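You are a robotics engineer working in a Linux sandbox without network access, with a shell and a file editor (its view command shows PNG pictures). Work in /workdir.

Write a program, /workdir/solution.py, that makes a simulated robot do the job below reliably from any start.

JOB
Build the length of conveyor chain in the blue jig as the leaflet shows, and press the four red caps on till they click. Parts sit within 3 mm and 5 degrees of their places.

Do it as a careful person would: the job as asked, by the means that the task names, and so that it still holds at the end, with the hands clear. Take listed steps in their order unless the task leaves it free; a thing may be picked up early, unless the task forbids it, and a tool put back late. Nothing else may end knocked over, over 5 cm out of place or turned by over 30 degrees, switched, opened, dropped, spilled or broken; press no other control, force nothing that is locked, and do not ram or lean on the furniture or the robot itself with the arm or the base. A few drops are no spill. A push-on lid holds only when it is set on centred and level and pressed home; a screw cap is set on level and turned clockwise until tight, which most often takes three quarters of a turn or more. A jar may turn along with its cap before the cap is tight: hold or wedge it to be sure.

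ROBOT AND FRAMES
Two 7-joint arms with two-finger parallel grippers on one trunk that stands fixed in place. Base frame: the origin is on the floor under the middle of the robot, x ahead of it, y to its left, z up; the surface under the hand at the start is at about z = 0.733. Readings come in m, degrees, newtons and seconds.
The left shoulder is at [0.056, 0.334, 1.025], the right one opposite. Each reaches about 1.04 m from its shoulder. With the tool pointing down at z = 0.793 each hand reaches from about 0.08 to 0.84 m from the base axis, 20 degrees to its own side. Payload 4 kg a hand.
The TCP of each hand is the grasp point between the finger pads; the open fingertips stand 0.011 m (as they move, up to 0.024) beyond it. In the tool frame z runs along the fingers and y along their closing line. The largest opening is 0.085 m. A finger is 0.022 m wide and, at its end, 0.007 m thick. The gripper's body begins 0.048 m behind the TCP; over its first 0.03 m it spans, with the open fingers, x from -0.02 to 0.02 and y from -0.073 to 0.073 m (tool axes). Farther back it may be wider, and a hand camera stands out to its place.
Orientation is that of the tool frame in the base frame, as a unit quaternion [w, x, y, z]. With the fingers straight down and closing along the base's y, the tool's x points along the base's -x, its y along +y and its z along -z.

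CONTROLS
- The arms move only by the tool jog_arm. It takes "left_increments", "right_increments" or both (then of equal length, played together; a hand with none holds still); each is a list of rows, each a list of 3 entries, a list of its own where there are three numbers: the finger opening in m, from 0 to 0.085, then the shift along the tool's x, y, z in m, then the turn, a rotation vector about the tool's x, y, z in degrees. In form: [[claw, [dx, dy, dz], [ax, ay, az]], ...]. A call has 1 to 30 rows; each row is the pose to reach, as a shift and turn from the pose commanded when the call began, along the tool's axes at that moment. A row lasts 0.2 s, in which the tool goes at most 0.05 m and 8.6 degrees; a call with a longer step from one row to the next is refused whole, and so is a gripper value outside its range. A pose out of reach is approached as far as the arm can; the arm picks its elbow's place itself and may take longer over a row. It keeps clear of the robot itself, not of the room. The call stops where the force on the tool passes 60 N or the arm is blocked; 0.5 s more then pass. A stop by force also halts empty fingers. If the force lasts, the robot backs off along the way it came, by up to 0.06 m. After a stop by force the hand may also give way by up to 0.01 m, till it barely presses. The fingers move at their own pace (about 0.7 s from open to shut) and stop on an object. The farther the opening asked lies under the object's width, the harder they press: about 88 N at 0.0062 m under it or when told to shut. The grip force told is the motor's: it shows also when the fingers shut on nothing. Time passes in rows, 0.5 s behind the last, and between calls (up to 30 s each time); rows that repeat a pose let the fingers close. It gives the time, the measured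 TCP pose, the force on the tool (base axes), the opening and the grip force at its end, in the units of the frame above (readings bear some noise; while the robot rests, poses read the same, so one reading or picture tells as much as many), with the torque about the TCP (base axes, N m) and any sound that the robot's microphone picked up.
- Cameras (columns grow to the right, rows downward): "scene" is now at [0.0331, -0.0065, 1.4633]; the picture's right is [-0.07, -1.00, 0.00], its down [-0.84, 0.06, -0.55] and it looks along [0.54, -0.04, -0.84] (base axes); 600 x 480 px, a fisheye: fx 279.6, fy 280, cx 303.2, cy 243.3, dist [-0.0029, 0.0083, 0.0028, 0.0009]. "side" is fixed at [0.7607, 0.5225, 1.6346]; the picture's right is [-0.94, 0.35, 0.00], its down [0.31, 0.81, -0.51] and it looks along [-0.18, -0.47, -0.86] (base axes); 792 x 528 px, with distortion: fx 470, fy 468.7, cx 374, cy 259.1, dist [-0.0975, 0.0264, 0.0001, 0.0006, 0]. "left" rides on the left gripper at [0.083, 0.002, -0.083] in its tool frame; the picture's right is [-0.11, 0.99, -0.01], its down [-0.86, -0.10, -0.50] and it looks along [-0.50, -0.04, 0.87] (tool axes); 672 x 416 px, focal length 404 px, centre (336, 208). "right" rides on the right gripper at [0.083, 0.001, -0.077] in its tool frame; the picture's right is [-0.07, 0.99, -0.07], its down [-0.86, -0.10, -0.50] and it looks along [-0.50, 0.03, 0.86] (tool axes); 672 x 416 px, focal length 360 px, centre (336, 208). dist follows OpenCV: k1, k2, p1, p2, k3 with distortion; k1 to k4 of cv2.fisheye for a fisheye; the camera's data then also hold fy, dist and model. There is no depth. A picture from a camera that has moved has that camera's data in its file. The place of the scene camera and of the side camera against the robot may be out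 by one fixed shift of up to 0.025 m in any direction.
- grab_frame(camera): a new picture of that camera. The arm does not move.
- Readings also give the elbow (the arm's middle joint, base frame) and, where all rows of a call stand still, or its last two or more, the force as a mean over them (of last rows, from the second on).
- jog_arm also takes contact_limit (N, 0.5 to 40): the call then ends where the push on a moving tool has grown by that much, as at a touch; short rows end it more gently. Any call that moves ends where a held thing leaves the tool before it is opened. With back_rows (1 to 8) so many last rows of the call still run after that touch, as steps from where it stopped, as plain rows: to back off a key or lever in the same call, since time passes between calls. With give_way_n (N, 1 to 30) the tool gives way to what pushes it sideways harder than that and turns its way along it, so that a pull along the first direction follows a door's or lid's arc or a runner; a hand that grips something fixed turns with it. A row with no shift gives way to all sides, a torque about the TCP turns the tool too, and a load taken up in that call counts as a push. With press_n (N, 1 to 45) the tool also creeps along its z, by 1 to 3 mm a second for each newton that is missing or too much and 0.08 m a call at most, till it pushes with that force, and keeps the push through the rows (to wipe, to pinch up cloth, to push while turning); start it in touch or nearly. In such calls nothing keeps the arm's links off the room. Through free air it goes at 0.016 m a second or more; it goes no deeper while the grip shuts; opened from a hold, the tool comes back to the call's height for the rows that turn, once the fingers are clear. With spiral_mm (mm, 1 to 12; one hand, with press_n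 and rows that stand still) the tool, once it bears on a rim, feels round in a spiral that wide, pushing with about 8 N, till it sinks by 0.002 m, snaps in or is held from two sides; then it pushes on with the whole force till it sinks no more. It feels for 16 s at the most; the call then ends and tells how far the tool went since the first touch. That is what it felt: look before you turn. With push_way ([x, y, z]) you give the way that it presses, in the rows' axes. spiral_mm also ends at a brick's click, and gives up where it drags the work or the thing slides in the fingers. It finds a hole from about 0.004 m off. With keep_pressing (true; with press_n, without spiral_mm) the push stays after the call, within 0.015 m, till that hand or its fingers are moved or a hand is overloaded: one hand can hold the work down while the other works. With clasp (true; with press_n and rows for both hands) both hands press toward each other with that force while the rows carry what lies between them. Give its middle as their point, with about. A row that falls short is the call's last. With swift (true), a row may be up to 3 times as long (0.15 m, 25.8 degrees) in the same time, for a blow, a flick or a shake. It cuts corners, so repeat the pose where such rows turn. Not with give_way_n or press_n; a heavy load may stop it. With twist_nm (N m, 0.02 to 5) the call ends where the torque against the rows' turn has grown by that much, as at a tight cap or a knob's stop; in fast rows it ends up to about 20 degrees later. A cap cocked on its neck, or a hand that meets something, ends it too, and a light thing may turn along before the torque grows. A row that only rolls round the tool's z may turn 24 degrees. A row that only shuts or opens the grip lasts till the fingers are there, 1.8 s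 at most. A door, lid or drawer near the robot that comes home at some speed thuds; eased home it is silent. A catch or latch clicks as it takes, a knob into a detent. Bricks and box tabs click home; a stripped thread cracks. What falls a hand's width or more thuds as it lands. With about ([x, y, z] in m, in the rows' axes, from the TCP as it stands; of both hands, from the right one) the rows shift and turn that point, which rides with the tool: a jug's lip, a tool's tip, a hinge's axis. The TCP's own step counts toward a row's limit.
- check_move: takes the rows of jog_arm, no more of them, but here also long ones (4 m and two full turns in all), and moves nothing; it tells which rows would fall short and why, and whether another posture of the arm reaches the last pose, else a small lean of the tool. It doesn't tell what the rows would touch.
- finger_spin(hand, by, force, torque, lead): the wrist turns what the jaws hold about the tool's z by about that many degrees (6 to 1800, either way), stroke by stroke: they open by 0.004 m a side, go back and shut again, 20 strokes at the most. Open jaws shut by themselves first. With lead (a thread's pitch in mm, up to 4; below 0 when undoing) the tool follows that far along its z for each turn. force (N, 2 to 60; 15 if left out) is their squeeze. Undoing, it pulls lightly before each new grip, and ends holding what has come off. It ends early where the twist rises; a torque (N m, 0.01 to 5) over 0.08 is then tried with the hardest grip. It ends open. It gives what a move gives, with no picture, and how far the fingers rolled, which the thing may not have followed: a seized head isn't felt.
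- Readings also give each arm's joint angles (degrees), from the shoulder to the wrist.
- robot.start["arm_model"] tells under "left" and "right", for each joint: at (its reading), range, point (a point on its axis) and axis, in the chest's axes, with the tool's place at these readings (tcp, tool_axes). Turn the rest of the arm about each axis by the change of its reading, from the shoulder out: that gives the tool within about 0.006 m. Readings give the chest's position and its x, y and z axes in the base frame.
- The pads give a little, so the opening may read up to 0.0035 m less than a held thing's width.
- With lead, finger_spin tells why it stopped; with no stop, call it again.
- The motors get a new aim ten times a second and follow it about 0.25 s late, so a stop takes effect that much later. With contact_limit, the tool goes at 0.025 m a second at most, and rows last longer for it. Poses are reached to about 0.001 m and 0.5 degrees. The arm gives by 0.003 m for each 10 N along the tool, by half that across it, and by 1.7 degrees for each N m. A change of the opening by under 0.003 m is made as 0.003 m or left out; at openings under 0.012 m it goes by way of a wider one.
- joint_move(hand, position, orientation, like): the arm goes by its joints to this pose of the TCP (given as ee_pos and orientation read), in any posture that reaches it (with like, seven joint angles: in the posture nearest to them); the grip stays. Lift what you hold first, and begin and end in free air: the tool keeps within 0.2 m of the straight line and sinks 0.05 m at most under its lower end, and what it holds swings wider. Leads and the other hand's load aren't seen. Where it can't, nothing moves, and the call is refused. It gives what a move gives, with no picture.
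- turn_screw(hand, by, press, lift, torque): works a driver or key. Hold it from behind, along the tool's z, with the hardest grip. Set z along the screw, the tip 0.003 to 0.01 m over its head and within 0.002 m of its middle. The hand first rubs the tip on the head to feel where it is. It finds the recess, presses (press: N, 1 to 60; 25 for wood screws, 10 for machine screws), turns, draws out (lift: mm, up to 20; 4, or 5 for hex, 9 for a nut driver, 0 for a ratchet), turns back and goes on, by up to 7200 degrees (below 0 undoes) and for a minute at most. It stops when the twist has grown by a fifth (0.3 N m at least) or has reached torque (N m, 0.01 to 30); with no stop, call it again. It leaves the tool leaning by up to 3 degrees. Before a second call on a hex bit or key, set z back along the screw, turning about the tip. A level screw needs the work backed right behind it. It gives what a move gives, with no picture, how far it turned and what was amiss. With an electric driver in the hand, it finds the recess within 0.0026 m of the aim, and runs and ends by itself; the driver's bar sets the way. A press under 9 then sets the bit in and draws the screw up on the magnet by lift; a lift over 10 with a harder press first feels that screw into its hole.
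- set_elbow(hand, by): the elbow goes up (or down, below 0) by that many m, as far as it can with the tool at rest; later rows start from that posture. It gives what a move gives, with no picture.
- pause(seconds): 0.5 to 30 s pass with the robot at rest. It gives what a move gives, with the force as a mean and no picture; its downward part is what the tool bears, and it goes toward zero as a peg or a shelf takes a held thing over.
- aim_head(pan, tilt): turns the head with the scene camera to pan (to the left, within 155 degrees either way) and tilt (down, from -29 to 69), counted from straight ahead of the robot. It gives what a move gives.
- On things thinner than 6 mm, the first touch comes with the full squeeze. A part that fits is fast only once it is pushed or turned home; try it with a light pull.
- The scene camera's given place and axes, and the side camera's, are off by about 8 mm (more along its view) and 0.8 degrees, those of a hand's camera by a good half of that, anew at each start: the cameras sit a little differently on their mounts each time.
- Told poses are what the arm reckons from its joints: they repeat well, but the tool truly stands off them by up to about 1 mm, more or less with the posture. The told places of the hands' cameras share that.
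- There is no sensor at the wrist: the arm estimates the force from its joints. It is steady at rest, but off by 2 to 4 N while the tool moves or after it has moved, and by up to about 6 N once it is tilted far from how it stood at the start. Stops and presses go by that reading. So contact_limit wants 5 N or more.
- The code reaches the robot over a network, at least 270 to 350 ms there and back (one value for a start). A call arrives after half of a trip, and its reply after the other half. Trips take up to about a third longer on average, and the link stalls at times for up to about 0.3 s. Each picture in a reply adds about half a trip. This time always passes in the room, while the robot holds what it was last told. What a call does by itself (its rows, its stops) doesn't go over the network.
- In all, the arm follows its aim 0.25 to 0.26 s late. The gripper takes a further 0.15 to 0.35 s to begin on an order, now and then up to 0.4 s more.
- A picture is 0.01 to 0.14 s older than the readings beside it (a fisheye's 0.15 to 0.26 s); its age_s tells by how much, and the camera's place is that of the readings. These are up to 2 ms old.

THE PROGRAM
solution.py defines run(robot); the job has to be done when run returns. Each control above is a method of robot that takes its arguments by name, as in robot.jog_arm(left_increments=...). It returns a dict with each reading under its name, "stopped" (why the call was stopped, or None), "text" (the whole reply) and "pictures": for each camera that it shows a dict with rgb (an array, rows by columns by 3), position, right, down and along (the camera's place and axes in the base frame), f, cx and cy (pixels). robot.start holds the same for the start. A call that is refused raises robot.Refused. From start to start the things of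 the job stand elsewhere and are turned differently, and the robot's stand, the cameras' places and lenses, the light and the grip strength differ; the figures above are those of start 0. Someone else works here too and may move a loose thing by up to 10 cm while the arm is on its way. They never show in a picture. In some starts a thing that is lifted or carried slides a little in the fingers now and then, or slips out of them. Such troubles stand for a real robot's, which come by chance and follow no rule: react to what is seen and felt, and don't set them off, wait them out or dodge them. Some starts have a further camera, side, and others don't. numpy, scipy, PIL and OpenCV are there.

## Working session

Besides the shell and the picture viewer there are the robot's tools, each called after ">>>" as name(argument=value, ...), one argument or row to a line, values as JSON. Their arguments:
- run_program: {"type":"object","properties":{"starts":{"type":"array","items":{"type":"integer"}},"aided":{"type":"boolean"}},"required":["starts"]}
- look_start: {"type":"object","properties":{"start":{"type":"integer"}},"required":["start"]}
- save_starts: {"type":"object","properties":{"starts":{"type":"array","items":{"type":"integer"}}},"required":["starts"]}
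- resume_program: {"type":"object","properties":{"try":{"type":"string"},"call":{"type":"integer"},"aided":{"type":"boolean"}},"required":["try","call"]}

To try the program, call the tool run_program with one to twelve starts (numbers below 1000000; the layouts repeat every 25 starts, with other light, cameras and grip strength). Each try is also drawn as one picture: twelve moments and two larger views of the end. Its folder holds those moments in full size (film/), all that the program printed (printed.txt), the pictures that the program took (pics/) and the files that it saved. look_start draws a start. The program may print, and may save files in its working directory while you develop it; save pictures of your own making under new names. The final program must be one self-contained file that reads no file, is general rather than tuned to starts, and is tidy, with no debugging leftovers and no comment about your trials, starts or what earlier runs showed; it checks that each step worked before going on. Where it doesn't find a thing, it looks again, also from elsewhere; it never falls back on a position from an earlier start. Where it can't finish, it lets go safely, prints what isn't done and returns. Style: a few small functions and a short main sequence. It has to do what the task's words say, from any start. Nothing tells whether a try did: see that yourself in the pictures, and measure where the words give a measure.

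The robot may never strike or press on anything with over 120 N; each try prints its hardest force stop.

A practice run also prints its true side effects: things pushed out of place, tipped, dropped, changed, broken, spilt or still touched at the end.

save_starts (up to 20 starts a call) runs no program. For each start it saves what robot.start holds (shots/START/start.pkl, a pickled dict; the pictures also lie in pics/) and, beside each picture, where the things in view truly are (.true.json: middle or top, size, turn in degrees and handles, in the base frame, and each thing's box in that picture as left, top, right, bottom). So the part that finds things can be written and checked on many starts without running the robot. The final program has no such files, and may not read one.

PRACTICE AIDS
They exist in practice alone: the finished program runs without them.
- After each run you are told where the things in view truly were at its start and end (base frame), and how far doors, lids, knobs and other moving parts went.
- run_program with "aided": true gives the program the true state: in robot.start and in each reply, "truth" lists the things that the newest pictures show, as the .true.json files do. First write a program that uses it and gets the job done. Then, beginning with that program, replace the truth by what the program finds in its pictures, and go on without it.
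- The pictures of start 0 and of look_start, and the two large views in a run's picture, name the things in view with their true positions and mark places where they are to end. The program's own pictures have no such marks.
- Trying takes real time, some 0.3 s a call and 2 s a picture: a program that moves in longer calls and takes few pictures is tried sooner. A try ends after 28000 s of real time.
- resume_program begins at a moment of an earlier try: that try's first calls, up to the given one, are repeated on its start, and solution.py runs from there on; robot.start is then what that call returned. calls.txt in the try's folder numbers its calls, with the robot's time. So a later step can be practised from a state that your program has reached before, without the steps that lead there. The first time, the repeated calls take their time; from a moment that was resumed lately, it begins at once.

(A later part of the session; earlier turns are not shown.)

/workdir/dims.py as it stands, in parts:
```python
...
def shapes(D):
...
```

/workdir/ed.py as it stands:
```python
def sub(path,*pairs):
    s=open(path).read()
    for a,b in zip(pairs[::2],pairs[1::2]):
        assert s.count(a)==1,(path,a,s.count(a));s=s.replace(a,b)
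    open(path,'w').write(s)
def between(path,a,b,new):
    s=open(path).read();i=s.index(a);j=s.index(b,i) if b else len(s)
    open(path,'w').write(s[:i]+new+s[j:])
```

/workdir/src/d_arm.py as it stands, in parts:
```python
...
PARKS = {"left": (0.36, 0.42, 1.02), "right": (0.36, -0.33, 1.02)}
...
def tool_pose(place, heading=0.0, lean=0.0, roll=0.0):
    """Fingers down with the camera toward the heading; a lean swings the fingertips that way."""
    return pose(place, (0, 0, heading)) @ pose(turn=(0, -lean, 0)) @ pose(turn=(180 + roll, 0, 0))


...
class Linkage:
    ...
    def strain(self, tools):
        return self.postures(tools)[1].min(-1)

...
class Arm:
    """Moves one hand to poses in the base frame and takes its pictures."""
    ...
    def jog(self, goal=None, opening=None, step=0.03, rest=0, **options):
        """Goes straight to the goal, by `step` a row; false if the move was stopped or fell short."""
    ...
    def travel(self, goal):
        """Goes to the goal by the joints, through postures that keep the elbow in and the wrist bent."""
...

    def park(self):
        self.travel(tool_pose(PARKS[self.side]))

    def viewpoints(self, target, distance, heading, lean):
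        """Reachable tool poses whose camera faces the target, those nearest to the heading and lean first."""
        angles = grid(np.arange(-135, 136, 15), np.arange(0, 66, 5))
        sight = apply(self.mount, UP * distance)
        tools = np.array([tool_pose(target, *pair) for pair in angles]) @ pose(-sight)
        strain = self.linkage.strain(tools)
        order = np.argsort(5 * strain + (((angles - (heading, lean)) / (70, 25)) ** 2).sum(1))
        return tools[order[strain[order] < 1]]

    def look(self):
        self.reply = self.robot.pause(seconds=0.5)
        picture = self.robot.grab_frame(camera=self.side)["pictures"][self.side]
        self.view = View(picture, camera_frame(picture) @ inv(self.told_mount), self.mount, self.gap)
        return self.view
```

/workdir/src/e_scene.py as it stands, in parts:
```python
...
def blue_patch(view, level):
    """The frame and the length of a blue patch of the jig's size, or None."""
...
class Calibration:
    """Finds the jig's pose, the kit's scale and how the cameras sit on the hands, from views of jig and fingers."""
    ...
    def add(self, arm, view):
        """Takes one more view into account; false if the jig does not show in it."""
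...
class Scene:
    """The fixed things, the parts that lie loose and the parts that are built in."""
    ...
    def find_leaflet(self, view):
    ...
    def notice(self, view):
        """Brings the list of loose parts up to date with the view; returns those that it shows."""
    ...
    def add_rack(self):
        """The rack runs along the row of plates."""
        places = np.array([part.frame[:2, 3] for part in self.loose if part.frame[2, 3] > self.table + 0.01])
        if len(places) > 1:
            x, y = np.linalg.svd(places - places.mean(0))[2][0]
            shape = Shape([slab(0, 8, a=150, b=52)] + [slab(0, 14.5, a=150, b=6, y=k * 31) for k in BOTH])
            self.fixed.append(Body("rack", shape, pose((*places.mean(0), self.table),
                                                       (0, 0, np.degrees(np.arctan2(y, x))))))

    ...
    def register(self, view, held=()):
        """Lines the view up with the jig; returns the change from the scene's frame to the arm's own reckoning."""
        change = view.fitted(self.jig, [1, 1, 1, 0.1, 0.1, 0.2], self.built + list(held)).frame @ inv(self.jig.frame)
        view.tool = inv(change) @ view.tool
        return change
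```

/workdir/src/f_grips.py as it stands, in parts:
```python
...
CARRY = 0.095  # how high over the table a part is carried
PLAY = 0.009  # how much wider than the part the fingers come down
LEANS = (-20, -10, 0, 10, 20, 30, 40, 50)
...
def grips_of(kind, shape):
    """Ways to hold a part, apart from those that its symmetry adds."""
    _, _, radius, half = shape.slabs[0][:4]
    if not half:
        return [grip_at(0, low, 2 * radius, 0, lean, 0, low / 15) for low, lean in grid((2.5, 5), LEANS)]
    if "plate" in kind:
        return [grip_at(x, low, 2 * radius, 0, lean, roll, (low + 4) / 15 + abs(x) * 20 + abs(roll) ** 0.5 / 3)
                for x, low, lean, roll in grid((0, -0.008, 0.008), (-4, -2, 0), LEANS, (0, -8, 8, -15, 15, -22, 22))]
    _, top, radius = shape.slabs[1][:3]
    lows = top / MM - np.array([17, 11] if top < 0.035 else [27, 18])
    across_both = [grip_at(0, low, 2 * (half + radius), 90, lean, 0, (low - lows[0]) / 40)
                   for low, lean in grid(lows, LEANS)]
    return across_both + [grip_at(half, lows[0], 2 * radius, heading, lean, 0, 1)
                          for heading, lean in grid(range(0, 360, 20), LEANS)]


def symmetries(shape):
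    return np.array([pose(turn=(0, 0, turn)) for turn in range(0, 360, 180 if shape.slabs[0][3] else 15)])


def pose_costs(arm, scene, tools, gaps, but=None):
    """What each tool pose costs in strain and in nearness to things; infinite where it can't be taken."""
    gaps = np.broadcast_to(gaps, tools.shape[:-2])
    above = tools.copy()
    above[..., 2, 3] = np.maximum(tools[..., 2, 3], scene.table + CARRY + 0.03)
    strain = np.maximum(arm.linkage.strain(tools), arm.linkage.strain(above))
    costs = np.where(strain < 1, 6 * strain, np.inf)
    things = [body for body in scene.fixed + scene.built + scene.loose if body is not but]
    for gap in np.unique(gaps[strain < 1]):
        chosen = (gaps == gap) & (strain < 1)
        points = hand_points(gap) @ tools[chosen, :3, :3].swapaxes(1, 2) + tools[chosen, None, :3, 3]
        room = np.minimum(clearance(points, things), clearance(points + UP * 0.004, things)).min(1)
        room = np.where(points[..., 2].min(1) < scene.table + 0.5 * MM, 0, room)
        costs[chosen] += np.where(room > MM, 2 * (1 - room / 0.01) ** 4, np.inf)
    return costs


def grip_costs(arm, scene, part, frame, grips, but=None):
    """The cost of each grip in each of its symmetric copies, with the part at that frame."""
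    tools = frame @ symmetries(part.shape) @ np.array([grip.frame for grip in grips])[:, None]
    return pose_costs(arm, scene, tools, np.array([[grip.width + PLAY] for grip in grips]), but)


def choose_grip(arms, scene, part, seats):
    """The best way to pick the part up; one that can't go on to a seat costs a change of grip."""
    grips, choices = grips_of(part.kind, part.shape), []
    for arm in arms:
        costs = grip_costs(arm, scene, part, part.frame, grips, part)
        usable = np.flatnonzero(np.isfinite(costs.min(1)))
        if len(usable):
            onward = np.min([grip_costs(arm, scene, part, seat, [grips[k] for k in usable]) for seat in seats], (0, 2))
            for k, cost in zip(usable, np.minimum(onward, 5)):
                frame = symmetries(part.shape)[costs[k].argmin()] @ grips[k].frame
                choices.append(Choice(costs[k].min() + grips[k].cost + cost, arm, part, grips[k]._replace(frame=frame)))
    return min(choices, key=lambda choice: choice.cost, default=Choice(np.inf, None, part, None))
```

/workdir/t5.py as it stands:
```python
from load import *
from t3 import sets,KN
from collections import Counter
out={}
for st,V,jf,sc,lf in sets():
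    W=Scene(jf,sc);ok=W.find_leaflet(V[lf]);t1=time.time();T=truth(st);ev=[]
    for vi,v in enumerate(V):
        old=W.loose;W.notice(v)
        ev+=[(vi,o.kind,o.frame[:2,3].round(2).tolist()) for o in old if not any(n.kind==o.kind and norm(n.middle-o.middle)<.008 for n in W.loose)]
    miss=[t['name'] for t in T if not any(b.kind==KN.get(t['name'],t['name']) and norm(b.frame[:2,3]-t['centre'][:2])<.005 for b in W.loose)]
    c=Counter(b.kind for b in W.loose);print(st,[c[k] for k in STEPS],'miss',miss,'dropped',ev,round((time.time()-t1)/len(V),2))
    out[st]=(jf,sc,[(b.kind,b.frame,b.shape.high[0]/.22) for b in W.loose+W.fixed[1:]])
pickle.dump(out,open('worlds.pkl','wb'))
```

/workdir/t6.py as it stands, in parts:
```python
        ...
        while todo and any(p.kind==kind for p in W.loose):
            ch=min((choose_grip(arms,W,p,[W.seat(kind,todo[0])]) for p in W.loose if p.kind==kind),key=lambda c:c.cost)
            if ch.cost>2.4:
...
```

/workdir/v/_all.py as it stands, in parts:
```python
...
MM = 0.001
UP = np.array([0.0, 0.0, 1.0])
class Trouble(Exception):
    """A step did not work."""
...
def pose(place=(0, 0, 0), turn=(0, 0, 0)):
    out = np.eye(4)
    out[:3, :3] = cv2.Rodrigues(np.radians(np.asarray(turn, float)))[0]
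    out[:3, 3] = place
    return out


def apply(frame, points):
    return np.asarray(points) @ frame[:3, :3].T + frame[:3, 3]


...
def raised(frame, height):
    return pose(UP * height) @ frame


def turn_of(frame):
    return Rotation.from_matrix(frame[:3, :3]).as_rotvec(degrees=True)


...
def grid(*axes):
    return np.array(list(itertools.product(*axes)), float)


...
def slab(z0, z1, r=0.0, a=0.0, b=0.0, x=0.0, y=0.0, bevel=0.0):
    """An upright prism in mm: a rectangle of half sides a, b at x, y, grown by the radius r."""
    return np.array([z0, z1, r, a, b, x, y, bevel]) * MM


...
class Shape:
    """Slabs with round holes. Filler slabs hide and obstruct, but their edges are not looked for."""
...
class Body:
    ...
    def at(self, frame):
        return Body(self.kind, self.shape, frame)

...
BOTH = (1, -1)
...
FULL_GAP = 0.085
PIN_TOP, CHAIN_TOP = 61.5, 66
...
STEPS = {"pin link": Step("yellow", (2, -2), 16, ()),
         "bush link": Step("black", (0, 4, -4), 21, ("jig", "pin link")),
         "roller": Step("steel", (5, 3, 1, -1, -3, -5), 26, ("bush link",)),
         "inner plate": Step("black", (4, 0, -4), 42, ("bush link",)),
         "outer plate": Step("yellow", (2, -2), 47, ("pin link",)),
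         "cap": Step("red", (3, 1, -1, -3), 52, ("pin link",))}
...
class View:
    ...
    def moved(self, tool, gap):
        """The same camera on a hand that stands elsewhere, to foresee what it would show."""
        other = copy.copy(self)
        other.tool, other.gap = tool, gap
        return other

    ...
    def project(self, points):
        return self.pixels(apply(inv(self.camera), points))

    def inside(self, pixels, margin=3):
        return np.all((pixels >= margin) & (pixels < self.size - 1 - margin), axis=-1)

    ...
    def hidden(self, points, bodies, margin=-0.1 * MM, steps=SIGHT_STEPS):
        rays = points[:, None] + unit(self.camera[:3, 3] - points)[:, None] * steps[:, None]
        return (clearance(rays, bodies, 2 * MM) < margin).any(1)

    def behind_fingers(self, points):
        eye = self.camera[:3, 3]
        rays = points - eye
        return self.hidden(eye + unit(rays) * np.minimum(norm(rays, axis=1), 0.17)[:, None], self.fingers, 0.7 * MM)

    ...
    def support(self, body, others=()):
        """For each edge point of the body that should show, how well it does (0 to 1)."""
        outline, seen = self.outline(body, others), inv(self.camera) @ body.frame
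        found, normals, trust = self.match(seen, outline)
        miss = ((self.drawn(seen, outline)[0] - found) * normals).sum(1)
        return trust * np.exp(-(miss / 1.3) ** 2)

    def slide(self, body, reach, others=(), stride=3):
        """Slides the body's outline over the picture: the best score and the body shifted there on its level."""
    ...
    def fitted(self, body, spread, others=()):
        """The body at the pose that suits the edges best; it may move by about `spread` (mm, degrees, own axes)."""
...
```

View /workdir/v/a.png

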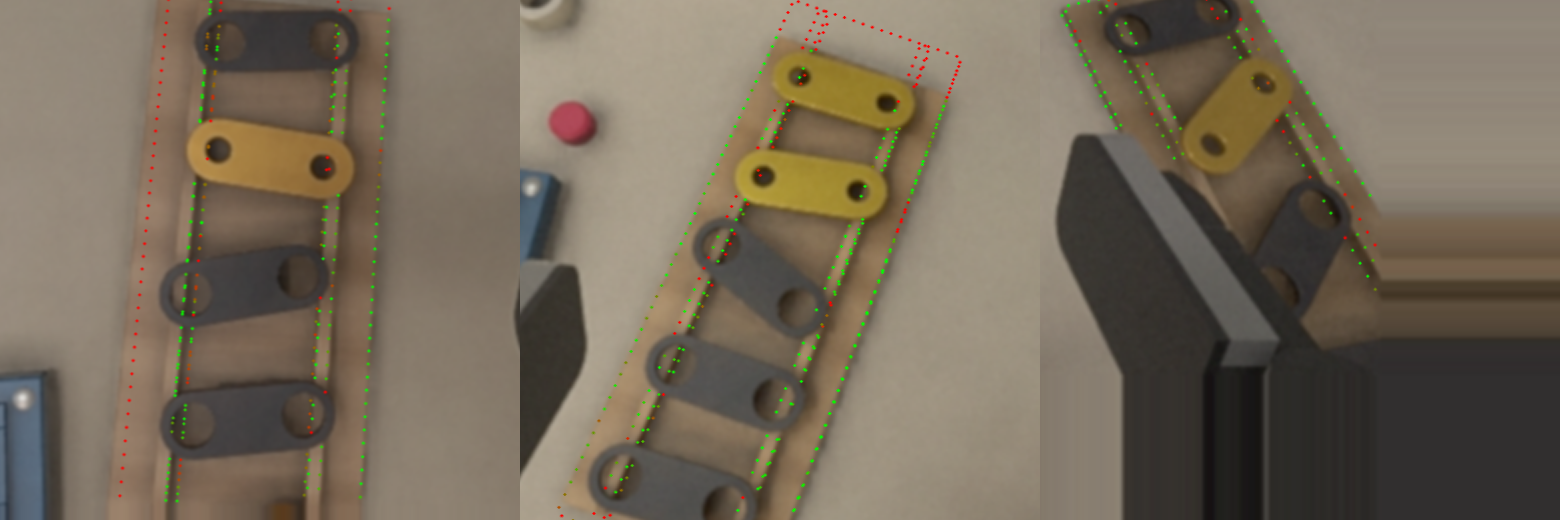

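```bash
cd /workdir && python3 - <<'EOF'
from ed import *
between('src/e_scene.py','''            x, y = np.linalg.svd''','''            self.fixed.append(Body("rack"''','''            x, y = np.linalg.svd(places - places.mean(0))[2][0]
            half = np.ptp(places @ (x, y)) / MM / 2 + 24
            shape = Shape([slab(0, 6, a=half, b=54)] + [slab(0, 14.5, a=half, b=5, y=k * 31.5) for k in BOTH])
''')
sub('src/f_grips.py','(-4, -2, 0), LEANS, (0, -8, 8, -15, 15, -22, 22))]','(-4, -2, -0.5), LEANS, range(-18, 19, 6))]',
'''    costs = np.where(strain < 1, 6 * strain, np.inf)
''','''    turning = norm(tools[..., :3, :3] - arm.aim[:3, :3], axis=(-1, -2))
    costs = np.where(strain < 1, 6 * strain + 0.1 * turning, np.inf)
''','part, seats):','part, seat):',"to a seat costs","to the seat costs",
'np.min([grip_costs(arm, scene, part, seat, [grips[k] for k in usable]) for seat in seats], (0, 2))','grip_costs(arm, scene, part, seat, [grips[k] for k in usable]).min(1)')
sub('t6.py','[W.seat(kind,todo[0])]','W.seat(kind,todo[0])')
between('src/d_arm.py','    def park(self','    def viewpoints','''    def park(self):
        if norm(self.aim[:3, 3] - PARKS[self.side]) > 0.01:
            self.travel(tool_pose(PARKS[self.side]))

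''')
EOF
cat > src/g_work.py <<'EOF'
# ---------------------------------------------------------------- the work

SQUEEZE = 0.007


class Worker:
    """Works with one hand at a time while the other is parked."""

    def __init__(self, robot):
        self.robot, self.scene = robot, None
        self.arms = self.left, self.right = [Arm(robot, side) for side in PARKS]
        self.arm = self.right

    def use(self, arm):
        (self.left if arm is self.right else self.right).park()
        self.arm = arm

    def look_at(self, arm, target, distance, heading=0, lean=30):
        self.use(arm)
        arm.travel(arm.viewpoints(target, distance, heading, lean)[0])
        return arm.look()

    def survey(self):
        """Calibrates the cameras on the jig and looks over the table."""
        view = self.look_at(self.right, (0.58, -0.03, 0.733), 0.4)
        frame, length = blue_patch(view, 0.733)
        calibration, views = Calibration(self.arms, frame, length / 0.337), [(self.right, view)]
        calibration.add(self.right, view)
        for arm in (self.right, self.left):
            jig, out = calibration.jig_frame[:3, 3], arm.outward
            if arm is self.left:
                views.append((arm, self.look_at(arm, (0.58, -0.03, 0.733), 0.4)))
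                calibration.add(*views[-1])
            calibration.add(arm, self.look_at(arm, jig + (0, 0.04 * out, 0.015), 0.22, -80 * out, 15))
            calibration.add(arm, self.look_at(arm, jig + (-0.01, 0.02 * out, 0.015), 0.23, 0, 45))
            views.append((arm, self.look_at(arm, (0.48, 0.25 * out - 0.02, jig[2]), 0.42, 0, 15)))
            views.append((arm, self.look_at(arm, (0.8, 0.27 * out - 0.03, jig[2]), 0.42, 0, 45)))
        self.scene = Scene(calibration.jig_frame, calibration.scale)
        views.append((self.left, self.look_at(self.left, jig + (0.23, 0, 0), 0.47, 0, 55)))
        self.scene.find_leaflet(views[-1][1])
        for arm, view in views:
            view.mount, arm.floor = arm.mount, self.scene.table + CARRY - 0.015
            self.scene.notice(view)
        self.scene.add_rack()

    def approach(self, kind, number):
        """Brings a hand over the handiest part of that kind and chooses the grip by a close look."""
        scene, seat = self.scene, self.scene.seat(kind, number)
        choices = [choose_grip(self.arms, scene, part, seat) for part in scene.loose if part.kind == kind]
        choice = min(choices, key=lambda c: c.cost + 0.3 * (c.arm is not self.arm))
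        for _ in range(3):
            if choice.arm is None:
                break
            _, arm, part, grip = choice
            self.use(arm)
            if arm.opening < FULL_GAP:
                arm.jog(opening=FULL_GAP)
            arm.travel(raised(part.frame, scene.table + CARRY - part.frame[2, 3]) @ grip.frame)
            seen = [other for other in scene.notice(arm.look())
                    if other.kind == kind and norm(other.middle - part.middle) < 0.012]
            if not seen:
                raise Trouble(f"the {kind} is no longer where it was")
            choice = choose_grip([arm], scene, seen[0], seat)
            if choice.arm and norm(turn_of(inv(arm.aim) @ choice.part.frame @ choice.grip.frame)) < 25:
                return choice
        raise Trouble(f"there is no room to grip the {kind}")

    def pick(self, part, grip):
        arm, tool = self.arm, part.frame @ grip.frame
        high = raised(tool, self.scene.table + CARRY - part.frame[2, 3])
        near = pose(0.015 * (UP - tool[2, 1] * tool[:3, 1])) @ tool
        arm.jog(high, grip.width + PLAY, rest=4)
        if arm.jog(near, step=0.005, contact_limit=10):
            arm.jog(tool, step=0.002, contact_limit=7)
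        if norm((arm.tool - tool)[:3, 3]) > 0.0025:
            raise Trouble(f"the fingers met something on their way to the {part.kind}")
        arm.jog(opening=grip.width - SQUEEZE)
        if not -0.0045 < arm.gap - grip.width < 0.0025:
            raise Trouble(f"the fingers missed the {part.kind}")
        arm.held = part.at(inv(arm.tool) @ part.frame)
        arm.held.frame[1, 3] = inv(grip.frame)[1, 3]
        self.scene.loose.remove(part)
        if not arm.jog(high, step=0.012):
            raise Trouble(f"the {part.kind} could not be lifted")

    def hover(self, number):
        """Carries the part to where the camera sees both it and its seat."""
        arm, scene = self.arm, self.scene
        seat, turns = scene.seat(arm.held.kind, number), symmetries(arm.held.shape)
        costs = pose_costs(arm, scene, seat @ turns @ inv(arm.held.frame), arm.opening + SQUEEZE + PLAY)
        if np.isinf(costs.min()):
            raise Trouble("the seat can't be reached with this grip")
        arm.held.frame = arm.held.frame @ inv(turns[costs.argmin()])
        above = raised(seat, scene.table + CARRY - seat[2, 3]) @ inv(arm.held.frame)
        marks = apply(seat, np.vstack([arm.held.shape.points[::9] * (1, 1, 0) + UP * z for z in (0, 0.02)]))

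        def merit(shift):
            view = arm.view.moved(pose(shift) @ above, arm.gap)
            shown = view.inside(view.project(marks), 40) & ~view.behind_fingers(marks)
            shown &= ~view.hidden(marks, [arm.held.at(view.tool @ arm.held.frame)], MM)
            return shown.mean() - 2 * norm(shift) - arm.linkage.strain(view.tool)

        shifts = grid(np.linspace(-0.06, 0.06, 7), np.linspace(-0.06, 0.06, 7), [0])
        arm.travel(pose(max(shifts, key=merit)) @ above)

    def sight(self, number):
        """Measures the part in the fingers and its seat in one picture; returns the tool's pose for seating it."""
        arm, scene = self.arm, self.scene
        view = arm.look()
        part = arm.held.at(view.tool @ arm.held.frame)
        part = view.fitted(view.slide(part, 0.006)[1], [2, 2, 0, 1, 1, 3 * (part.shape.slabs[0][3] > 0)])
        note("held", view, [part], was=arm.held.frame, now=inv(view.tool) @ part.frame)
        arm.held = part.at(inv(view.tool) @ part.frame)
        change = scene.register(view, [part])
        part = part.at(view.tool @ arm.held.frame)
        for body in scene.built:
            others = [scene.jig, part] + [other for other in scene.built if other is not body]
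            if body.kind in STEPS[part.kind].carriers:
                body.frame = view.fitted(body, [0.5, 0.5, 0, 0, 0, 1], others).frame
        note("seat", view, [scene.jig, part] + scene.built, change=change, jig=scene.jig.frame)
        return change @ scene.seat(part.kind, number) @ inv(arm.held.frame)

    def insert(self, goal):
        arm, kind, size = self.arm, self.arm.held.kind, self.scene.scale * MM

        def short():
            note("short", mm=(arm.tool - goal)[:3, 3] / MM)
            return arm.tool[2, 3] - goal[2, 3]

        arm.jog(raised(goal, (CHAIN_TOP + 5 - STEPS[kind].height) * size), step=0.01, rest=1)
        arm.jog(raised(goal, -2 * MM), step=1.2 * MM, contact_limit=6)
        if short() > (8 * size if kind == "cap" else 1.5 * MM):
            arm.jog(rest=2, press_n=10, spiral_mm=3, push_way=(-arm.aim[2, :3]).tolist())
        if kind == "cap":
            short()
            arm.jog(rest=12, press_n=42, push_way=(-arm.aim[2, :3]).tolist())
        if short() > 1.5 * MM:
            raise Trouble(f"the {kind} did not go home")

    def let_go(self):
        arm = self.arm
        arm.jog(opening=arm.gap + PLAY)
        arm.held = None
        arm.jog(raised(arm.aim, max(arm.floor + 0.04 - arm.aim[2, 3], 0)), step=0.01)

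    def check(self, kind, number, spot):
        arm, scene = self.arm, self.scene
        arm.jog(spot, FULL_GAP, rest=3)
        view, others = arm.look(), [scene.jig] + scene.built
        part = Body(kind, scene.shapes[kind], scene.seat(kind, number))
        scene.register(view, [part])
        seen = view.fitted(part, [1, 1, 2, 0, 0, 1], others)
        note("check", view, [seen] + others, was=part.frame, now=seen.frame)
        scene.built.append(view.fitted(part, [1, 1, 0, 0, 0, 1], others))

    def fit(self, kind, number):
        note("=====", kind=kind, number=number)
        for _ in range(3):
            try:
                choice = self.approach(kind, number)
                self.pick(choice.part, choice.grip)
                break
            except Trouble as trouble:
                print(trouble)
                self.let_go()
        self.hover(number)
        spot = self.arm.aim
        self.insert(self.sight(number))
        self.let_go()
        self.check(kind, number, spot)


def run(robot):
    worker = Worker(robot)
    worker.survey()
    for kind, step in STEPS.items():
        for number in step.seats:
            worker.fit(kind, number)
    worker.arm.park()
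EOF
cat > dev.py <<'EOF'
# ---- development only
import pickle as _pk, time as _tm, traceback as _tb
_LOG=[];_look=Arm.look;_T0=_tm.time();_F=open('notes.txt','w',buffering=1);_PIC={};_W=[];_N=[0]
_print=print
def print(*a): _print(*a);_print('PRINT',*a,file=_F)
def _r(a,n=1): return np.round(np.asarray(a,float),n).tolist()
def note(tag,view=None,bodies=(),**k):
    out=[]
    if 'was' in k:
        d=inv(k.pop('was'))@k.pop('now');out+=['d',_r(d[:3,3]*1e3),_r(turn_of(d))]
    if 'change' in k:
        j=k.pop('jig');d=inv(j)@k.pop('change')@j;out+=['jig',_r(d[:3,3]*1e3),_r(turn_of(d),2)]
    if view is not None:
        out+=['v%d'%view.no]
        if bodies:
            s=view.support(bodies[0],bodies[1:]);out+=['sup',round(float(s.mean()),2) if len(s) else None,len(s)]
        _LOG.append(dict(t='note',tag=tag,no=view.no,tool=view.tool.copy(),mount=view.mount,bodies=[(b.kind,b.frame.copy()) for b in bodies]))
    if tag=='=====':
        s=_W[0].scene;_LOG.append(dict(t='state',call=_N[0],k=k,loose=[(b.kind,b.frame.copy()) for b in s.loose],built=[(b.kind,b.frame.copy()) for b in s.built],fixed=[(b.kind,b.frame,b.shape.high) for b in s.fixed]))
        if not any(e['t']=='cal' for e in _LOG): _LOG.append(dict(t='cal',jig=s.jig.frame,scale=s.scale,mounts={a.side:a.mount for a in _W[0].arms}))
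        _pk.dump(_LOG,open('log.pkl','wb'))
    _print(tag,*out,*[f'{a}={_r(b,2) if isinstance(b,(np.ndarray,float)) else b}' for a,b in k.items()],file=_F)
def _mylook(self):
    v=_look(self);v.no=sum(e['t']=='view' for e in _LOG)
    _LOG.append(dict(t='view',pic={a:b for a,b in _PIC.items() if a!='rgb'},side=self.side,tool=v.tool,mount=v.mount,told=self.told_mount,gap=v.gap,clock=self.reply['clock'],no=v.no))
    return v
Arm.look=_mylook
_wi=Worker.__init__
def _myinit(self,robot): _W.append(self);_wi(self,robot)
Worker.__init__=_myinit
def _wrap(robot,name):
    f=getattr(robot,name)
    def g(**k):
        try: o=f(**k)
        except robot.Refused as e: _print('  REFUSED',name,e,k if name=='joint_move' else '',file=_F);raise
        _N[0]+=1
        if name=='grab_frame': _PIC.update(o['pictures'][k['camera']]);return o
        sd=k.get('hand') or ('left' if 'left_increments' in k else 'right' if 'right_increments' in k else _W[0].arm.side)
        ex=[l for l in o['text'].split('\n') if not l.startswith(('left_','right_','clock','chest','head','left joints','right joints'))]
        R=Rotation.from_quat(np.roll(o[sd+'_orientation'],-1)).as_matrix()
        if name!='pause' or ex: _print(' ',_N[0],name[:3],sd[0],o['clock'],_r(o[sd+'_ee_pos'],4),'H%.0f L%.0f R%.0f'%tuple(np.degrees([np.arctan2(R[0,1],-R[1,1]),np.arcsin(R[2,0]),np.arcsin(R[2,1])])),'g%.1f'%(o[sd+'_finger_gap']*1e3),'F',_r(o[sd+'_ft_force']),*[f'{a}={b}' for a,b in k.items() if a in('contact_limit','press_n','spiral_mm','give_way_n')],*ex,file=_F)
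        return o
    setattr(robot,name,g)
_run=run
def run(robot):
    for n in('jog_arm','joint_move','pause','grab_frame'): _wrap(robot,n)
    try: _run(robot)
    except Exception: print(_tb.format_exc()[-450:]);_F.write(_tb.format_exc())
    finally:
        _pk.dump(_LOG,open('log.pkl','wb'));print('real',round(_tm.time()-_T0),'cpu',round(_tm.process_time()))
EOF
./build.sh dev.py
```

```text
1086 lines
```

>>> run_program(
  starts=[0,4],
)

```text
start 0: the program ran to its end; ended at 1063 s after 440 calls; force stops 0; side effects: none; picture: runs/010_start0/film.png
truly, at the start (base frame, m): pin link middle [0.659, 0.066, 0.755], turned -178.0 degrees; pin link middle [0.484, 0.171, 0.755], turned -118.0 degrees; bush link middle [0.42, 0.002, 0.745], turned -77.0 degrees; bush link middle [0.621, 0.264, 0.745], turned 86.0 degrees; bush link middle [0.721, 0.412, 0.745], turned 120.0 degrees; chain roller middle [0.432, 0.317, 0.741], turned 61.0 degrees; chain roller middle [0.719, 0.012, 0.741], turned 110.0 degrees; chain roller middle [0.636, 0.012, 0.741], turned 17.0 degrees; chain roller middle [0.504, -0.108, 0.741], turned 62.0 degrees; chain roller middle [0.678, 0.158, 0.741], turned -160.0 degrees; chain roller middle [0.406, -0.152, 0.741], turned 20.0 degrees; inner plate middle [0.544, -0.278, 0.752], turned -68.0 degrees; inner plate middle [0.599, -0.279, 0.752], turned 81.0 degrees; inner plate middle [0.714, -0.281, 0.752], turned 107.0 degrees; outer plate middle [0.649, -0.283, 0.752], turned -92.0 degrees; outer plate middle [0.765, -0.284, 0.752], turned -84.0 degrees
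truly, at the end (base frame, m): pin link middle [0.58, -0.011, 0.77], turned -85.0 degrees; pin link middle [0.57, 0.087, 0.77], turned -84.0 degrees; bush link middle [0.575, 0.038, 0.766], turned -84.0 degrees; bush link middle [0.584, -0.059, 0.766], turned 95.0 degrees; bush link middle [0.565, 0.135, 0.766], turned 96.0 degrees; chain roller middle [0.572, 0.062, 0.766], turned 37.0 degrees; chain roller middle [0.563, 0.16, 0.766], turned -169.0 degrees; chain roller middle [0.578, 0.013, 0.766], turned 68.0 degrees; chain roller middle [0.583, -0.035, 0.766], turned 22.0 degrees; chain roller middle [0.567, 0.111, 0.766], turned -127.0 degrees; chain roller middle [0.586, -0.083, 0.766], turned 10.0 degrees; inner plate middle [0.566, 0.135, 0.776], turned 95.0 degrees; inner plate middle [0.575, 0.038, 0.776], turned 96.0 degrees; inner plate middle [0.584, -0.059, 0.776], turned 95.0 degrees; outer plate middle [0.57, 0.087, 0.781], turned 96.0 degrees; outer plate middle [0.58, -0.011, 0.781], turned -84.0 degrees
the fingers missed the roller
the roller is no longer where it was
real 1153 cpu 83

start 4: the program ran to its end; ended at 1087 s after 428 calls; force stops 0; side effects: none; picture: runs/010_start4/film.png
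truly, at the start (base frame, m): pin link middle [0.387, 0.204, 0.744], turned -102.0 degrees; pin link middle [0.542, 0.207, 0.744], turned -141.0 degrees; bush link middle [0.81, 0.374, 0.734], turned -157.0 degrees; bush link middle [0.543, 0.295, 0.734], turned -100.0 degrees; bush link middle [0.721, 0.345, 0.734], turned 102.0 degrees; chain roller middle [0.632, 0.166, 0.729], turned 166.0 degrees; chain roller middle [0.781, 0.269, 0.729], turned -126.0 degrees; chain roller middle [0.739, -0.084, 0.729], turned 78.0 degrees; chain roller middle [0.536, -0.182, 0.729], turned 12.0 degrees; chain roller middle [0.652, -0.086, 0.729], turned -96.0 degrees; chain roller middle [0.525, 0.028, 0.729], turned -145.0 degrees; inner plate middle [0.59, -0.321, 0.74], turned -75.0 degrees; inner plate middle [0.649, -0.307, 0.74], turned 101.0 degrees; inner plate middle [0.768, -0.278, 0.74], turned -75.0 degrees; outer plate middle [0.709, -0.292, 0.74], turned -79.0 degrees; outer plate middle [0.826, -0.259, 0.74], turned 107.0 degrees
truly, at the end (base frame, m): pin link middle [0.581, -0.038, 0.759], turned -87.0 degrees; pin link middle [0.576, 0.061, 0.759], turned -87.0 degrees; bush link middle [0.584, -0.087, 0.755], turned -88.0 degrees; bush link middle [0.574, 0.11, 0.755], turned -87.0 degrees; bush link middle [0.579, 0.012, 0.755], turned 93.0 degrees; chain roller middle [0.583, -0.062, 0.755], turned 94.0 degrees; chain roller middle [0.578, 0.036, 0.755], turned -155.0 degrees; chain roller middle [0.58, -0.013, 0.755], turned 50.0 degrees; chain roller middle [0.575, 0.085, 0.755], turned 17.0 degrees; chain roller middle [0.573, 0.135, 0.755], turned 178.0 degrees; chain roller middle [0.585, -0.112, 0.755], turned 128.0 degrees; inner plate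 middle [0.579, 0.011, 0.765], turned -87.0 degrees; inner plate middle [0.573, 0.11, 0.765], turned -87.0 degrees; inner plate middle [0.583, -0.088, 0.765], turned -88.0 degrees; outer plate middle [0.576, 0.061, 0.77], turned 93.0 degrees; outer plate middle [0.581, -0.038, 0.77], turned 93.0 degrees
real 1158 cpu 68
```

```bash
cd /workdir; ls; ls runs/010_start0 | head -30; wc -l src/*.py; cat build.sh; cat runs/010_start0/printed.txt | head -20
```

```text
base_explore.py
build.sh
cal24.pkl
cal3.pkl
cal9.pkl
cam0.py
dbg.py
dev.py
dims.py
dims24.pkl
dims3.pkl
dims9.pkl
ed.py
load.py
mont.py
o24.txt
o3.txt
o9.txt
pics
runs
shots
solution.py
src
start0
survey_main.py
t1.py
t2.py
t3.py
t4.py
t5.py
t6.py
truth.py
v
worlds.pkl
calls.txt
film
film.png
log.pkl
notes.txt
pics
printed.txt
solution.py
  161 src/a_geom.py
   72 src/b_kit.py
  219 src/c_vision.py
  162 src/d_arm.py
  157 src/e_scene.py
   74 src/f_grips.py
  179 src/g_work.py
 1024 total
#!/bin/bash
# build.sh [extra files...] -> solution.py
cd /workdir; python3 - "$@" <<'PY'
import glob,sys
src='\n\n\n'.join(open(f).read().strip('\n') for f in sorted(glob.glob('src/[a-y]_*.py'))+sys.argv[1:])+'\n'
compile(src,'solution.py','exec');open('solution.py','w').write(src);print(src.count('\n'),'lines')
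PY
the fingers missed the roller
the roller is no longer where it was
real 1153 cpu 83
```

```bash
cd /workdir; cat src/a_geom.py src/b_kit.py
```

```text
"""Builds the conveyor chain in the blue jig and presses the four caps on."""
import copy
import functools
import itertools
from collections import namedtuple

import cv2
import numpy as np
from numpy.linalg import inv, norm
from scipy.optimize import least_squares
from scipy.spatial import cKDTree
from scipy.spatial.transform import Rotation

MM = 0.001
UP = np.array([0.0, 0.0, 1.0])


class Trouble(Exception):
    """A step did not work."""


# ---------------------------------------------------------------- poses (4 x 4, metres and degrees)

def pose(place=(0, 0, 0), turn=(0, 0, 0)):
    out = np.eye(4)
    out[:3, :3] = cv2.Rodrigues(np.radians(np.asarray(turn, float)))[0]
    out[:3, 3] = place
    return out


def apply(frame, points):
    return np.asarray(points) @ frame[:3, :3].T + frame[:3, 3]


def nudged(frame, step):
    """The frame shifted and turned about its own origin, along the parent's axes."""
    out = pose(turn=step[3:6]) @ frame
    out[:3, 3] = frame[:3, 3] + step[:3]
    return out


def raised(frame, height):
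    return pose(UP * height) @ frame


def turn_of(frame):
    return Rotation.from_matrix(frame[:3, :3]).as_rotvec(degrees=True)


def yaw_of(frame):
    return np.degrees(np.arctan2(frame[1, 0], frame[0, 0]))


def tilt_of(frame):
    return np.degrees(np.arccos(np.clip(frame[2, 2], -1, 1)))


def unit(vectors):
    return vectors / (norm(vectors, axis=-1, keepdims=True) + 1e-12)


def grid(*axes):
    return np.array(list(itertools.product(*axes)), float)


# ---------------------------------------------------------------- shapes

def slab(z0, z1, r=0.0, a=0.0, b=0.0, x=0.0, y=0.0, bevel=0.0):
    """An upright prism in mm: a rectangle of half sides a, b at x, y, grown by the radius r."""
    return np.array([z0, z1, r, a, b, x, y, bevel]) * MM


def ring(z, r, a, b, x, y, spacing):
    """Points and tangents round a slab's outline at the height z."""
    points, tangents = [], []
    corners = np.array([(a, b), (-a, b), (-a, -b), (a, -b)]) + (x, y)
    for k, (corner, following) in enumerate(zip(corners, np.roll(corners, -1, 0))):
        on_arc, on_side = (round(length / spacing) for length in (r * np.pi / 2, norm(following - corner)))
        angles = np.pi / 2 * (k + np.r_[(np.arange(on_arc) + 0.5) / max(on_arc, 1), np.ones(on_side)])
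        shares = np.r_[np.zeros(on_arc), (np.arange(on_side) + 0.5) / max(on_side, 1)]
        flat = corner + np.outer(shares, following - corner) + r * np.c_[np.cos(angles), np.sin(angles)]
        points.append(np.c_[flat, np.full(len(flat), z)])
        tangents.append(np.c_[-np.sin(angles), np.cos(angles), 0 * angles])
    return np.vstack(points), np.vstack(tangents)


class Shape:
    """Slabs with round holes. Filler slabs hide and obstruct, but their edges are not looked for."""

    def __init__(self, slabs, holes=(), filler=(), scale=1.0, spacing=1.5):
        self.slabs, self.holes, self.filler = ([s * scale for s in group] for group in (slabs, holes, filler))
        self.spacing = spacing * MM * scale
        rims = []
        for z0, z1, r, a, b, x, y, bevel in self.slabs:
            rims += [(z0, r, a, b, x, y), (z1, r - bevel, a, b, x, y)] if z1 > z0 else [(z0, r, a, b, x, y)]
            rims += [(z1 - bevel, r, a, b, x, y)] * (bevel > 0.9 * MM * scale).item()
        for z0, z1, r, a, b, x, y, bevel in self.holes:
            rims += [(z0, r, a, b, x, y), (z1, r + bevel, a, b, x, y)]
        self.points, self.tangents = map(np.vstack, zip(*(ring(*rim, self.spacing) for rim in rims)))
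        z0, z1, r, a, b, x, y, _ = np.transpose(self.slabs + self.filler)
        self.low = np.min([x - a - r, y - b - r, z0], axis=1)
        self.high = np.max([x + a + r, y + b + r, z1], axis=1)

    def distance(self, points, horizon):
        """Signed distance of points from the solid, cut off at the horizon."""
        out = np.full(points.shape[:-1], float(horizon))
        near = np.all((points > self.low - horizon) & (points < self.high + horizon), axis=-1)
        px, py, pz = points[near].T
        best = out[near]
        for z0, z1, r, a, b, x, y, bevel in self.slabs + self.filler:
            dx, dy = abs(px - x) - a, abs(py - y) - b
            side = np.hypot(np.maximum(dx, 0), np.maximum(dy, 0)) + np.minimum(np.maximum(dx, dy), 0) - r
            best = np.minimum(best, np.max([side, z0 - pz, pz - z1, (side + pz - z1 + bevel) * 0.707], axis=0))
        for _, _, r, _, _, x, y, _ in self.holes:
            best = np.maximum(best, np.minimum(r - np.hypot(px - x, py - y), horizon))
        out[near] = best
        return out

    def edges(self, eye):
        """Rim points, and points where round walls turn away from the eye, with their tangents."""
        points, tangents = [self.points], [self.tangents]
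        for z0, z1, r, a, b, x, y, bevel in self.slabs:
            heights = np.arange(z0 + self.spacing / 2, z1 - bevel, self.spacing)
            for cx, cy in dict.fromkeys([(a, b), (-a, b), (-a, -b), (a, -b)] if r else []):
                dx, dy = eye[0] - x - cx, eye[1] - y - cy
                for sign in (1, -1) if np.hypot(dx, dy) > r else ():
                    angle = np.arctan2(dy, dx) + sign * np.arccos(r / np.hypot(dx, dy))
                    ox, oy = r * np.cos(angle), r * np.sin(angle)
                    if ox * cx >= 0 and oy * cy >= 0:
                        points.append(np.outer(heights, UP) + (x + cx + ox, y + cy + oy, 0))
                        tangents.append(np.tile(UP, (len(heights), 1)))
        return np.vstack(points), np.vstack(tangents)


class Body:
    def __init__(self, kind, shape, frame):
        self.kind, self.shape, self.frame = kind, shape, frame

    @property
    def middle(self):
        return apply(self.frame, (self.shape.low + self.shape.high) / 2)

    def at(self, frame):
        return Body(self.kind, self.shape, frame)

    def distance(self, points, horizon=0.01):
        return self.shape.distance(apply(inv(self.frame), points), horizon)


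def clearance(points, bodies, horizon=0.01):
    """Distance of each point from the nearest of the bodies, cut off at the horizon."""
    out = np.full(points.shape[:-1], float(horizon))
    flat = points.reshape(-1, 3)
    low, high = flat.min(0, initial=np.inf), flat.max(0, initial=-np.inf)
    for body in bodies:
        middle = body.middle
        if norm(middle - np.clip(middle, low, high)) < norm(body.shape.high - body.shape.low) / 2 + horizon:
            out = np.minimum(out, body.distance(points, horizon))
    return out


# ---------------------------------------------------------------- the kit and the hand (mm, before scaling)

HALF = 25.4  # from a link's middle to each of its posts or holes
BOTH = (1, -1)
RACK_HEIGHT = 15 * MM
FULL_GAP = 0.085
PIN_TOP, CHAIN_TOP = 61.5, 66
# The leaflet's steps in order. Seats are counted in HALFs along the jig; carriers hold the posts that a part goes on.
Step = namedtuple("Step", "colour seats height carriers")
STEPS = {"pin link": Step("yellow", (2, -2), 16, ()),
         "bush link": Step("black", (0, 4, -4), 21, ("jig", "pin link")),
         "roller": Step("steel", (5, 3, 1, -1, -3, -5), 26, ("bush link",)),
         "inner plate": Step("black", (4, 0, -4), 42, ("bush link",)),
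         "outer plate": Step("yellow", (2, -2), 47, ("pin link",)),
         "cap": Step("red", (3, 1, -1, -3), 52, ("pin link",))}
FINGER = Shape([slab(0.05, 1.6, 5, 5.93, 25, y=29.8), slab(1.6, 6.7, 5, 5.93, 25, y=29.8)],
               filler=[slab(7, 17, a=7.5, b=30, y=35), slab(0, 45, a=14, b=20, y=57)])


def kit_shapes(scale):
    def pair(*sizes, x=HALF, y=0.0, **more):
        return [slab(*sizes, x=k * x, y=k * y, **more) for k in BOTH]

    plate = [slab(0.3, 4.7, 14.85, HALF)]
    jig = ([slab(0.7, 15.7, a=167.5, b=35.7), slab(15.7, 21.1, a=8.7, b=15.4)]
           + pair(15.7, 21, a=152.1, b=5.3, x=0, y=20.7) + pair(15.7, 21.1, a=30.1, b=15.4, x=122)
           + pair(21.1, 39.1, 6, x=5 * HALF, bevel=1.4)
           + pair(17.3, 17.3, 4.8, x=160, y=27) + pair(17.3, 17.3, 4.8, x=160, y=-27))
    return {"jig": Shape(jig, scale=scale, spacing=2.5),
            "pin link": Shape(plate + pair(4.7, 45.5, 5.95, bevel=1.4), scale=scale),
            "bush link": Shape(plate + pair(4.7, 25.7, 9.35, bevel=0.6), pair(0, 25.7, 6.5), scale=scale),
            "roller": Shape([slab(0.4, 16.05, 15.75, bevel=0.3)], [slab(0.4, 16.05, 10.05, bevel=0.4)], scale=scale),
            "inner plate": Shape(plate, pair(0.3, 4.7, 9.93), scale=scale),
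            "outer plate": Shape(plate, pair(0.3, 4.7, 6.33), scale=scale),
            "cap": Shape([slab(0.3, 14.1, 11.25, bevel=2.2)], scale=scale)}


def leaflet_shape(scale):
    return Shape([slab(0, 0, a=220, b=165, y=165), slab(0, 0, a=70, b=139, y=148.5),
                  slab(0, 0, a=209.3, b=46.3, y=148.5)],
                 filler=[slab(-40, 0, a=220, b=165, y=165)], scale=scale, spacing=5)


def colour_of(tint):
    red, yellow, dark = tint
    if red > 0.45:
        return {"red"}
    grey = abs(red) < 0.14 and -0.33 < yellow < 0.1
    return {name for name, fits in [("yellow", yellow > 0.25 or dark < 0), ("black", grey and dark > 0.35),
                                    ("steel", grey and dark < 0.8)] if fits}


def fingertip(gap):
    """How far the fingertips stand beyond the TCP: the fingers swing forward on their links as they shut."""
    return np.sqrt(0.05715 ** 2 - (gap / 2 - 0.005) ** 2) - 0.032


def fingers_at(tool, gap):
    return [Body("finger", FINGER, tool @ pose(turn=(0, 0, turn)) @ pose((0, gap / 2, fingertip(gap)), (-90, 0, 0)))
            for turn in (0, 180)]


def hand_points(gap):
    """Points that fill the fingers, the gripper's body, the camera and the wrist, in the tool's frame."""
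    def box(spacing, *limits):
        return grid(*(np.linspace(low, high, round((high - low) / spacing) + 1) for low, high in limits)) * MM

    finger = np.vstack([box(6, (-11, 11), (0, 7), (-36, 0)), box(7, (-7.5, 7.5), (15, 15), (-36, -7)),
                        box(10, (-15, 15), (0, 30), (-65, -42))]) + (0, gap / 2, fingertip(gap))
    return np.vstack([finger, finger * (1, -1, 1), box(14, (-20, 20), (-70, 70), (-76, -48)),
                      box(22, (-42, 42), (-45, 45), (-140, -80)), box(22, (60, 108), (-24, 24), (-110, -66)),
                      box(45, (-48, 85), (-48, 48), (-190, -150)), box(48, (-48, 48), (-48, 48), (-330, -230))])
```

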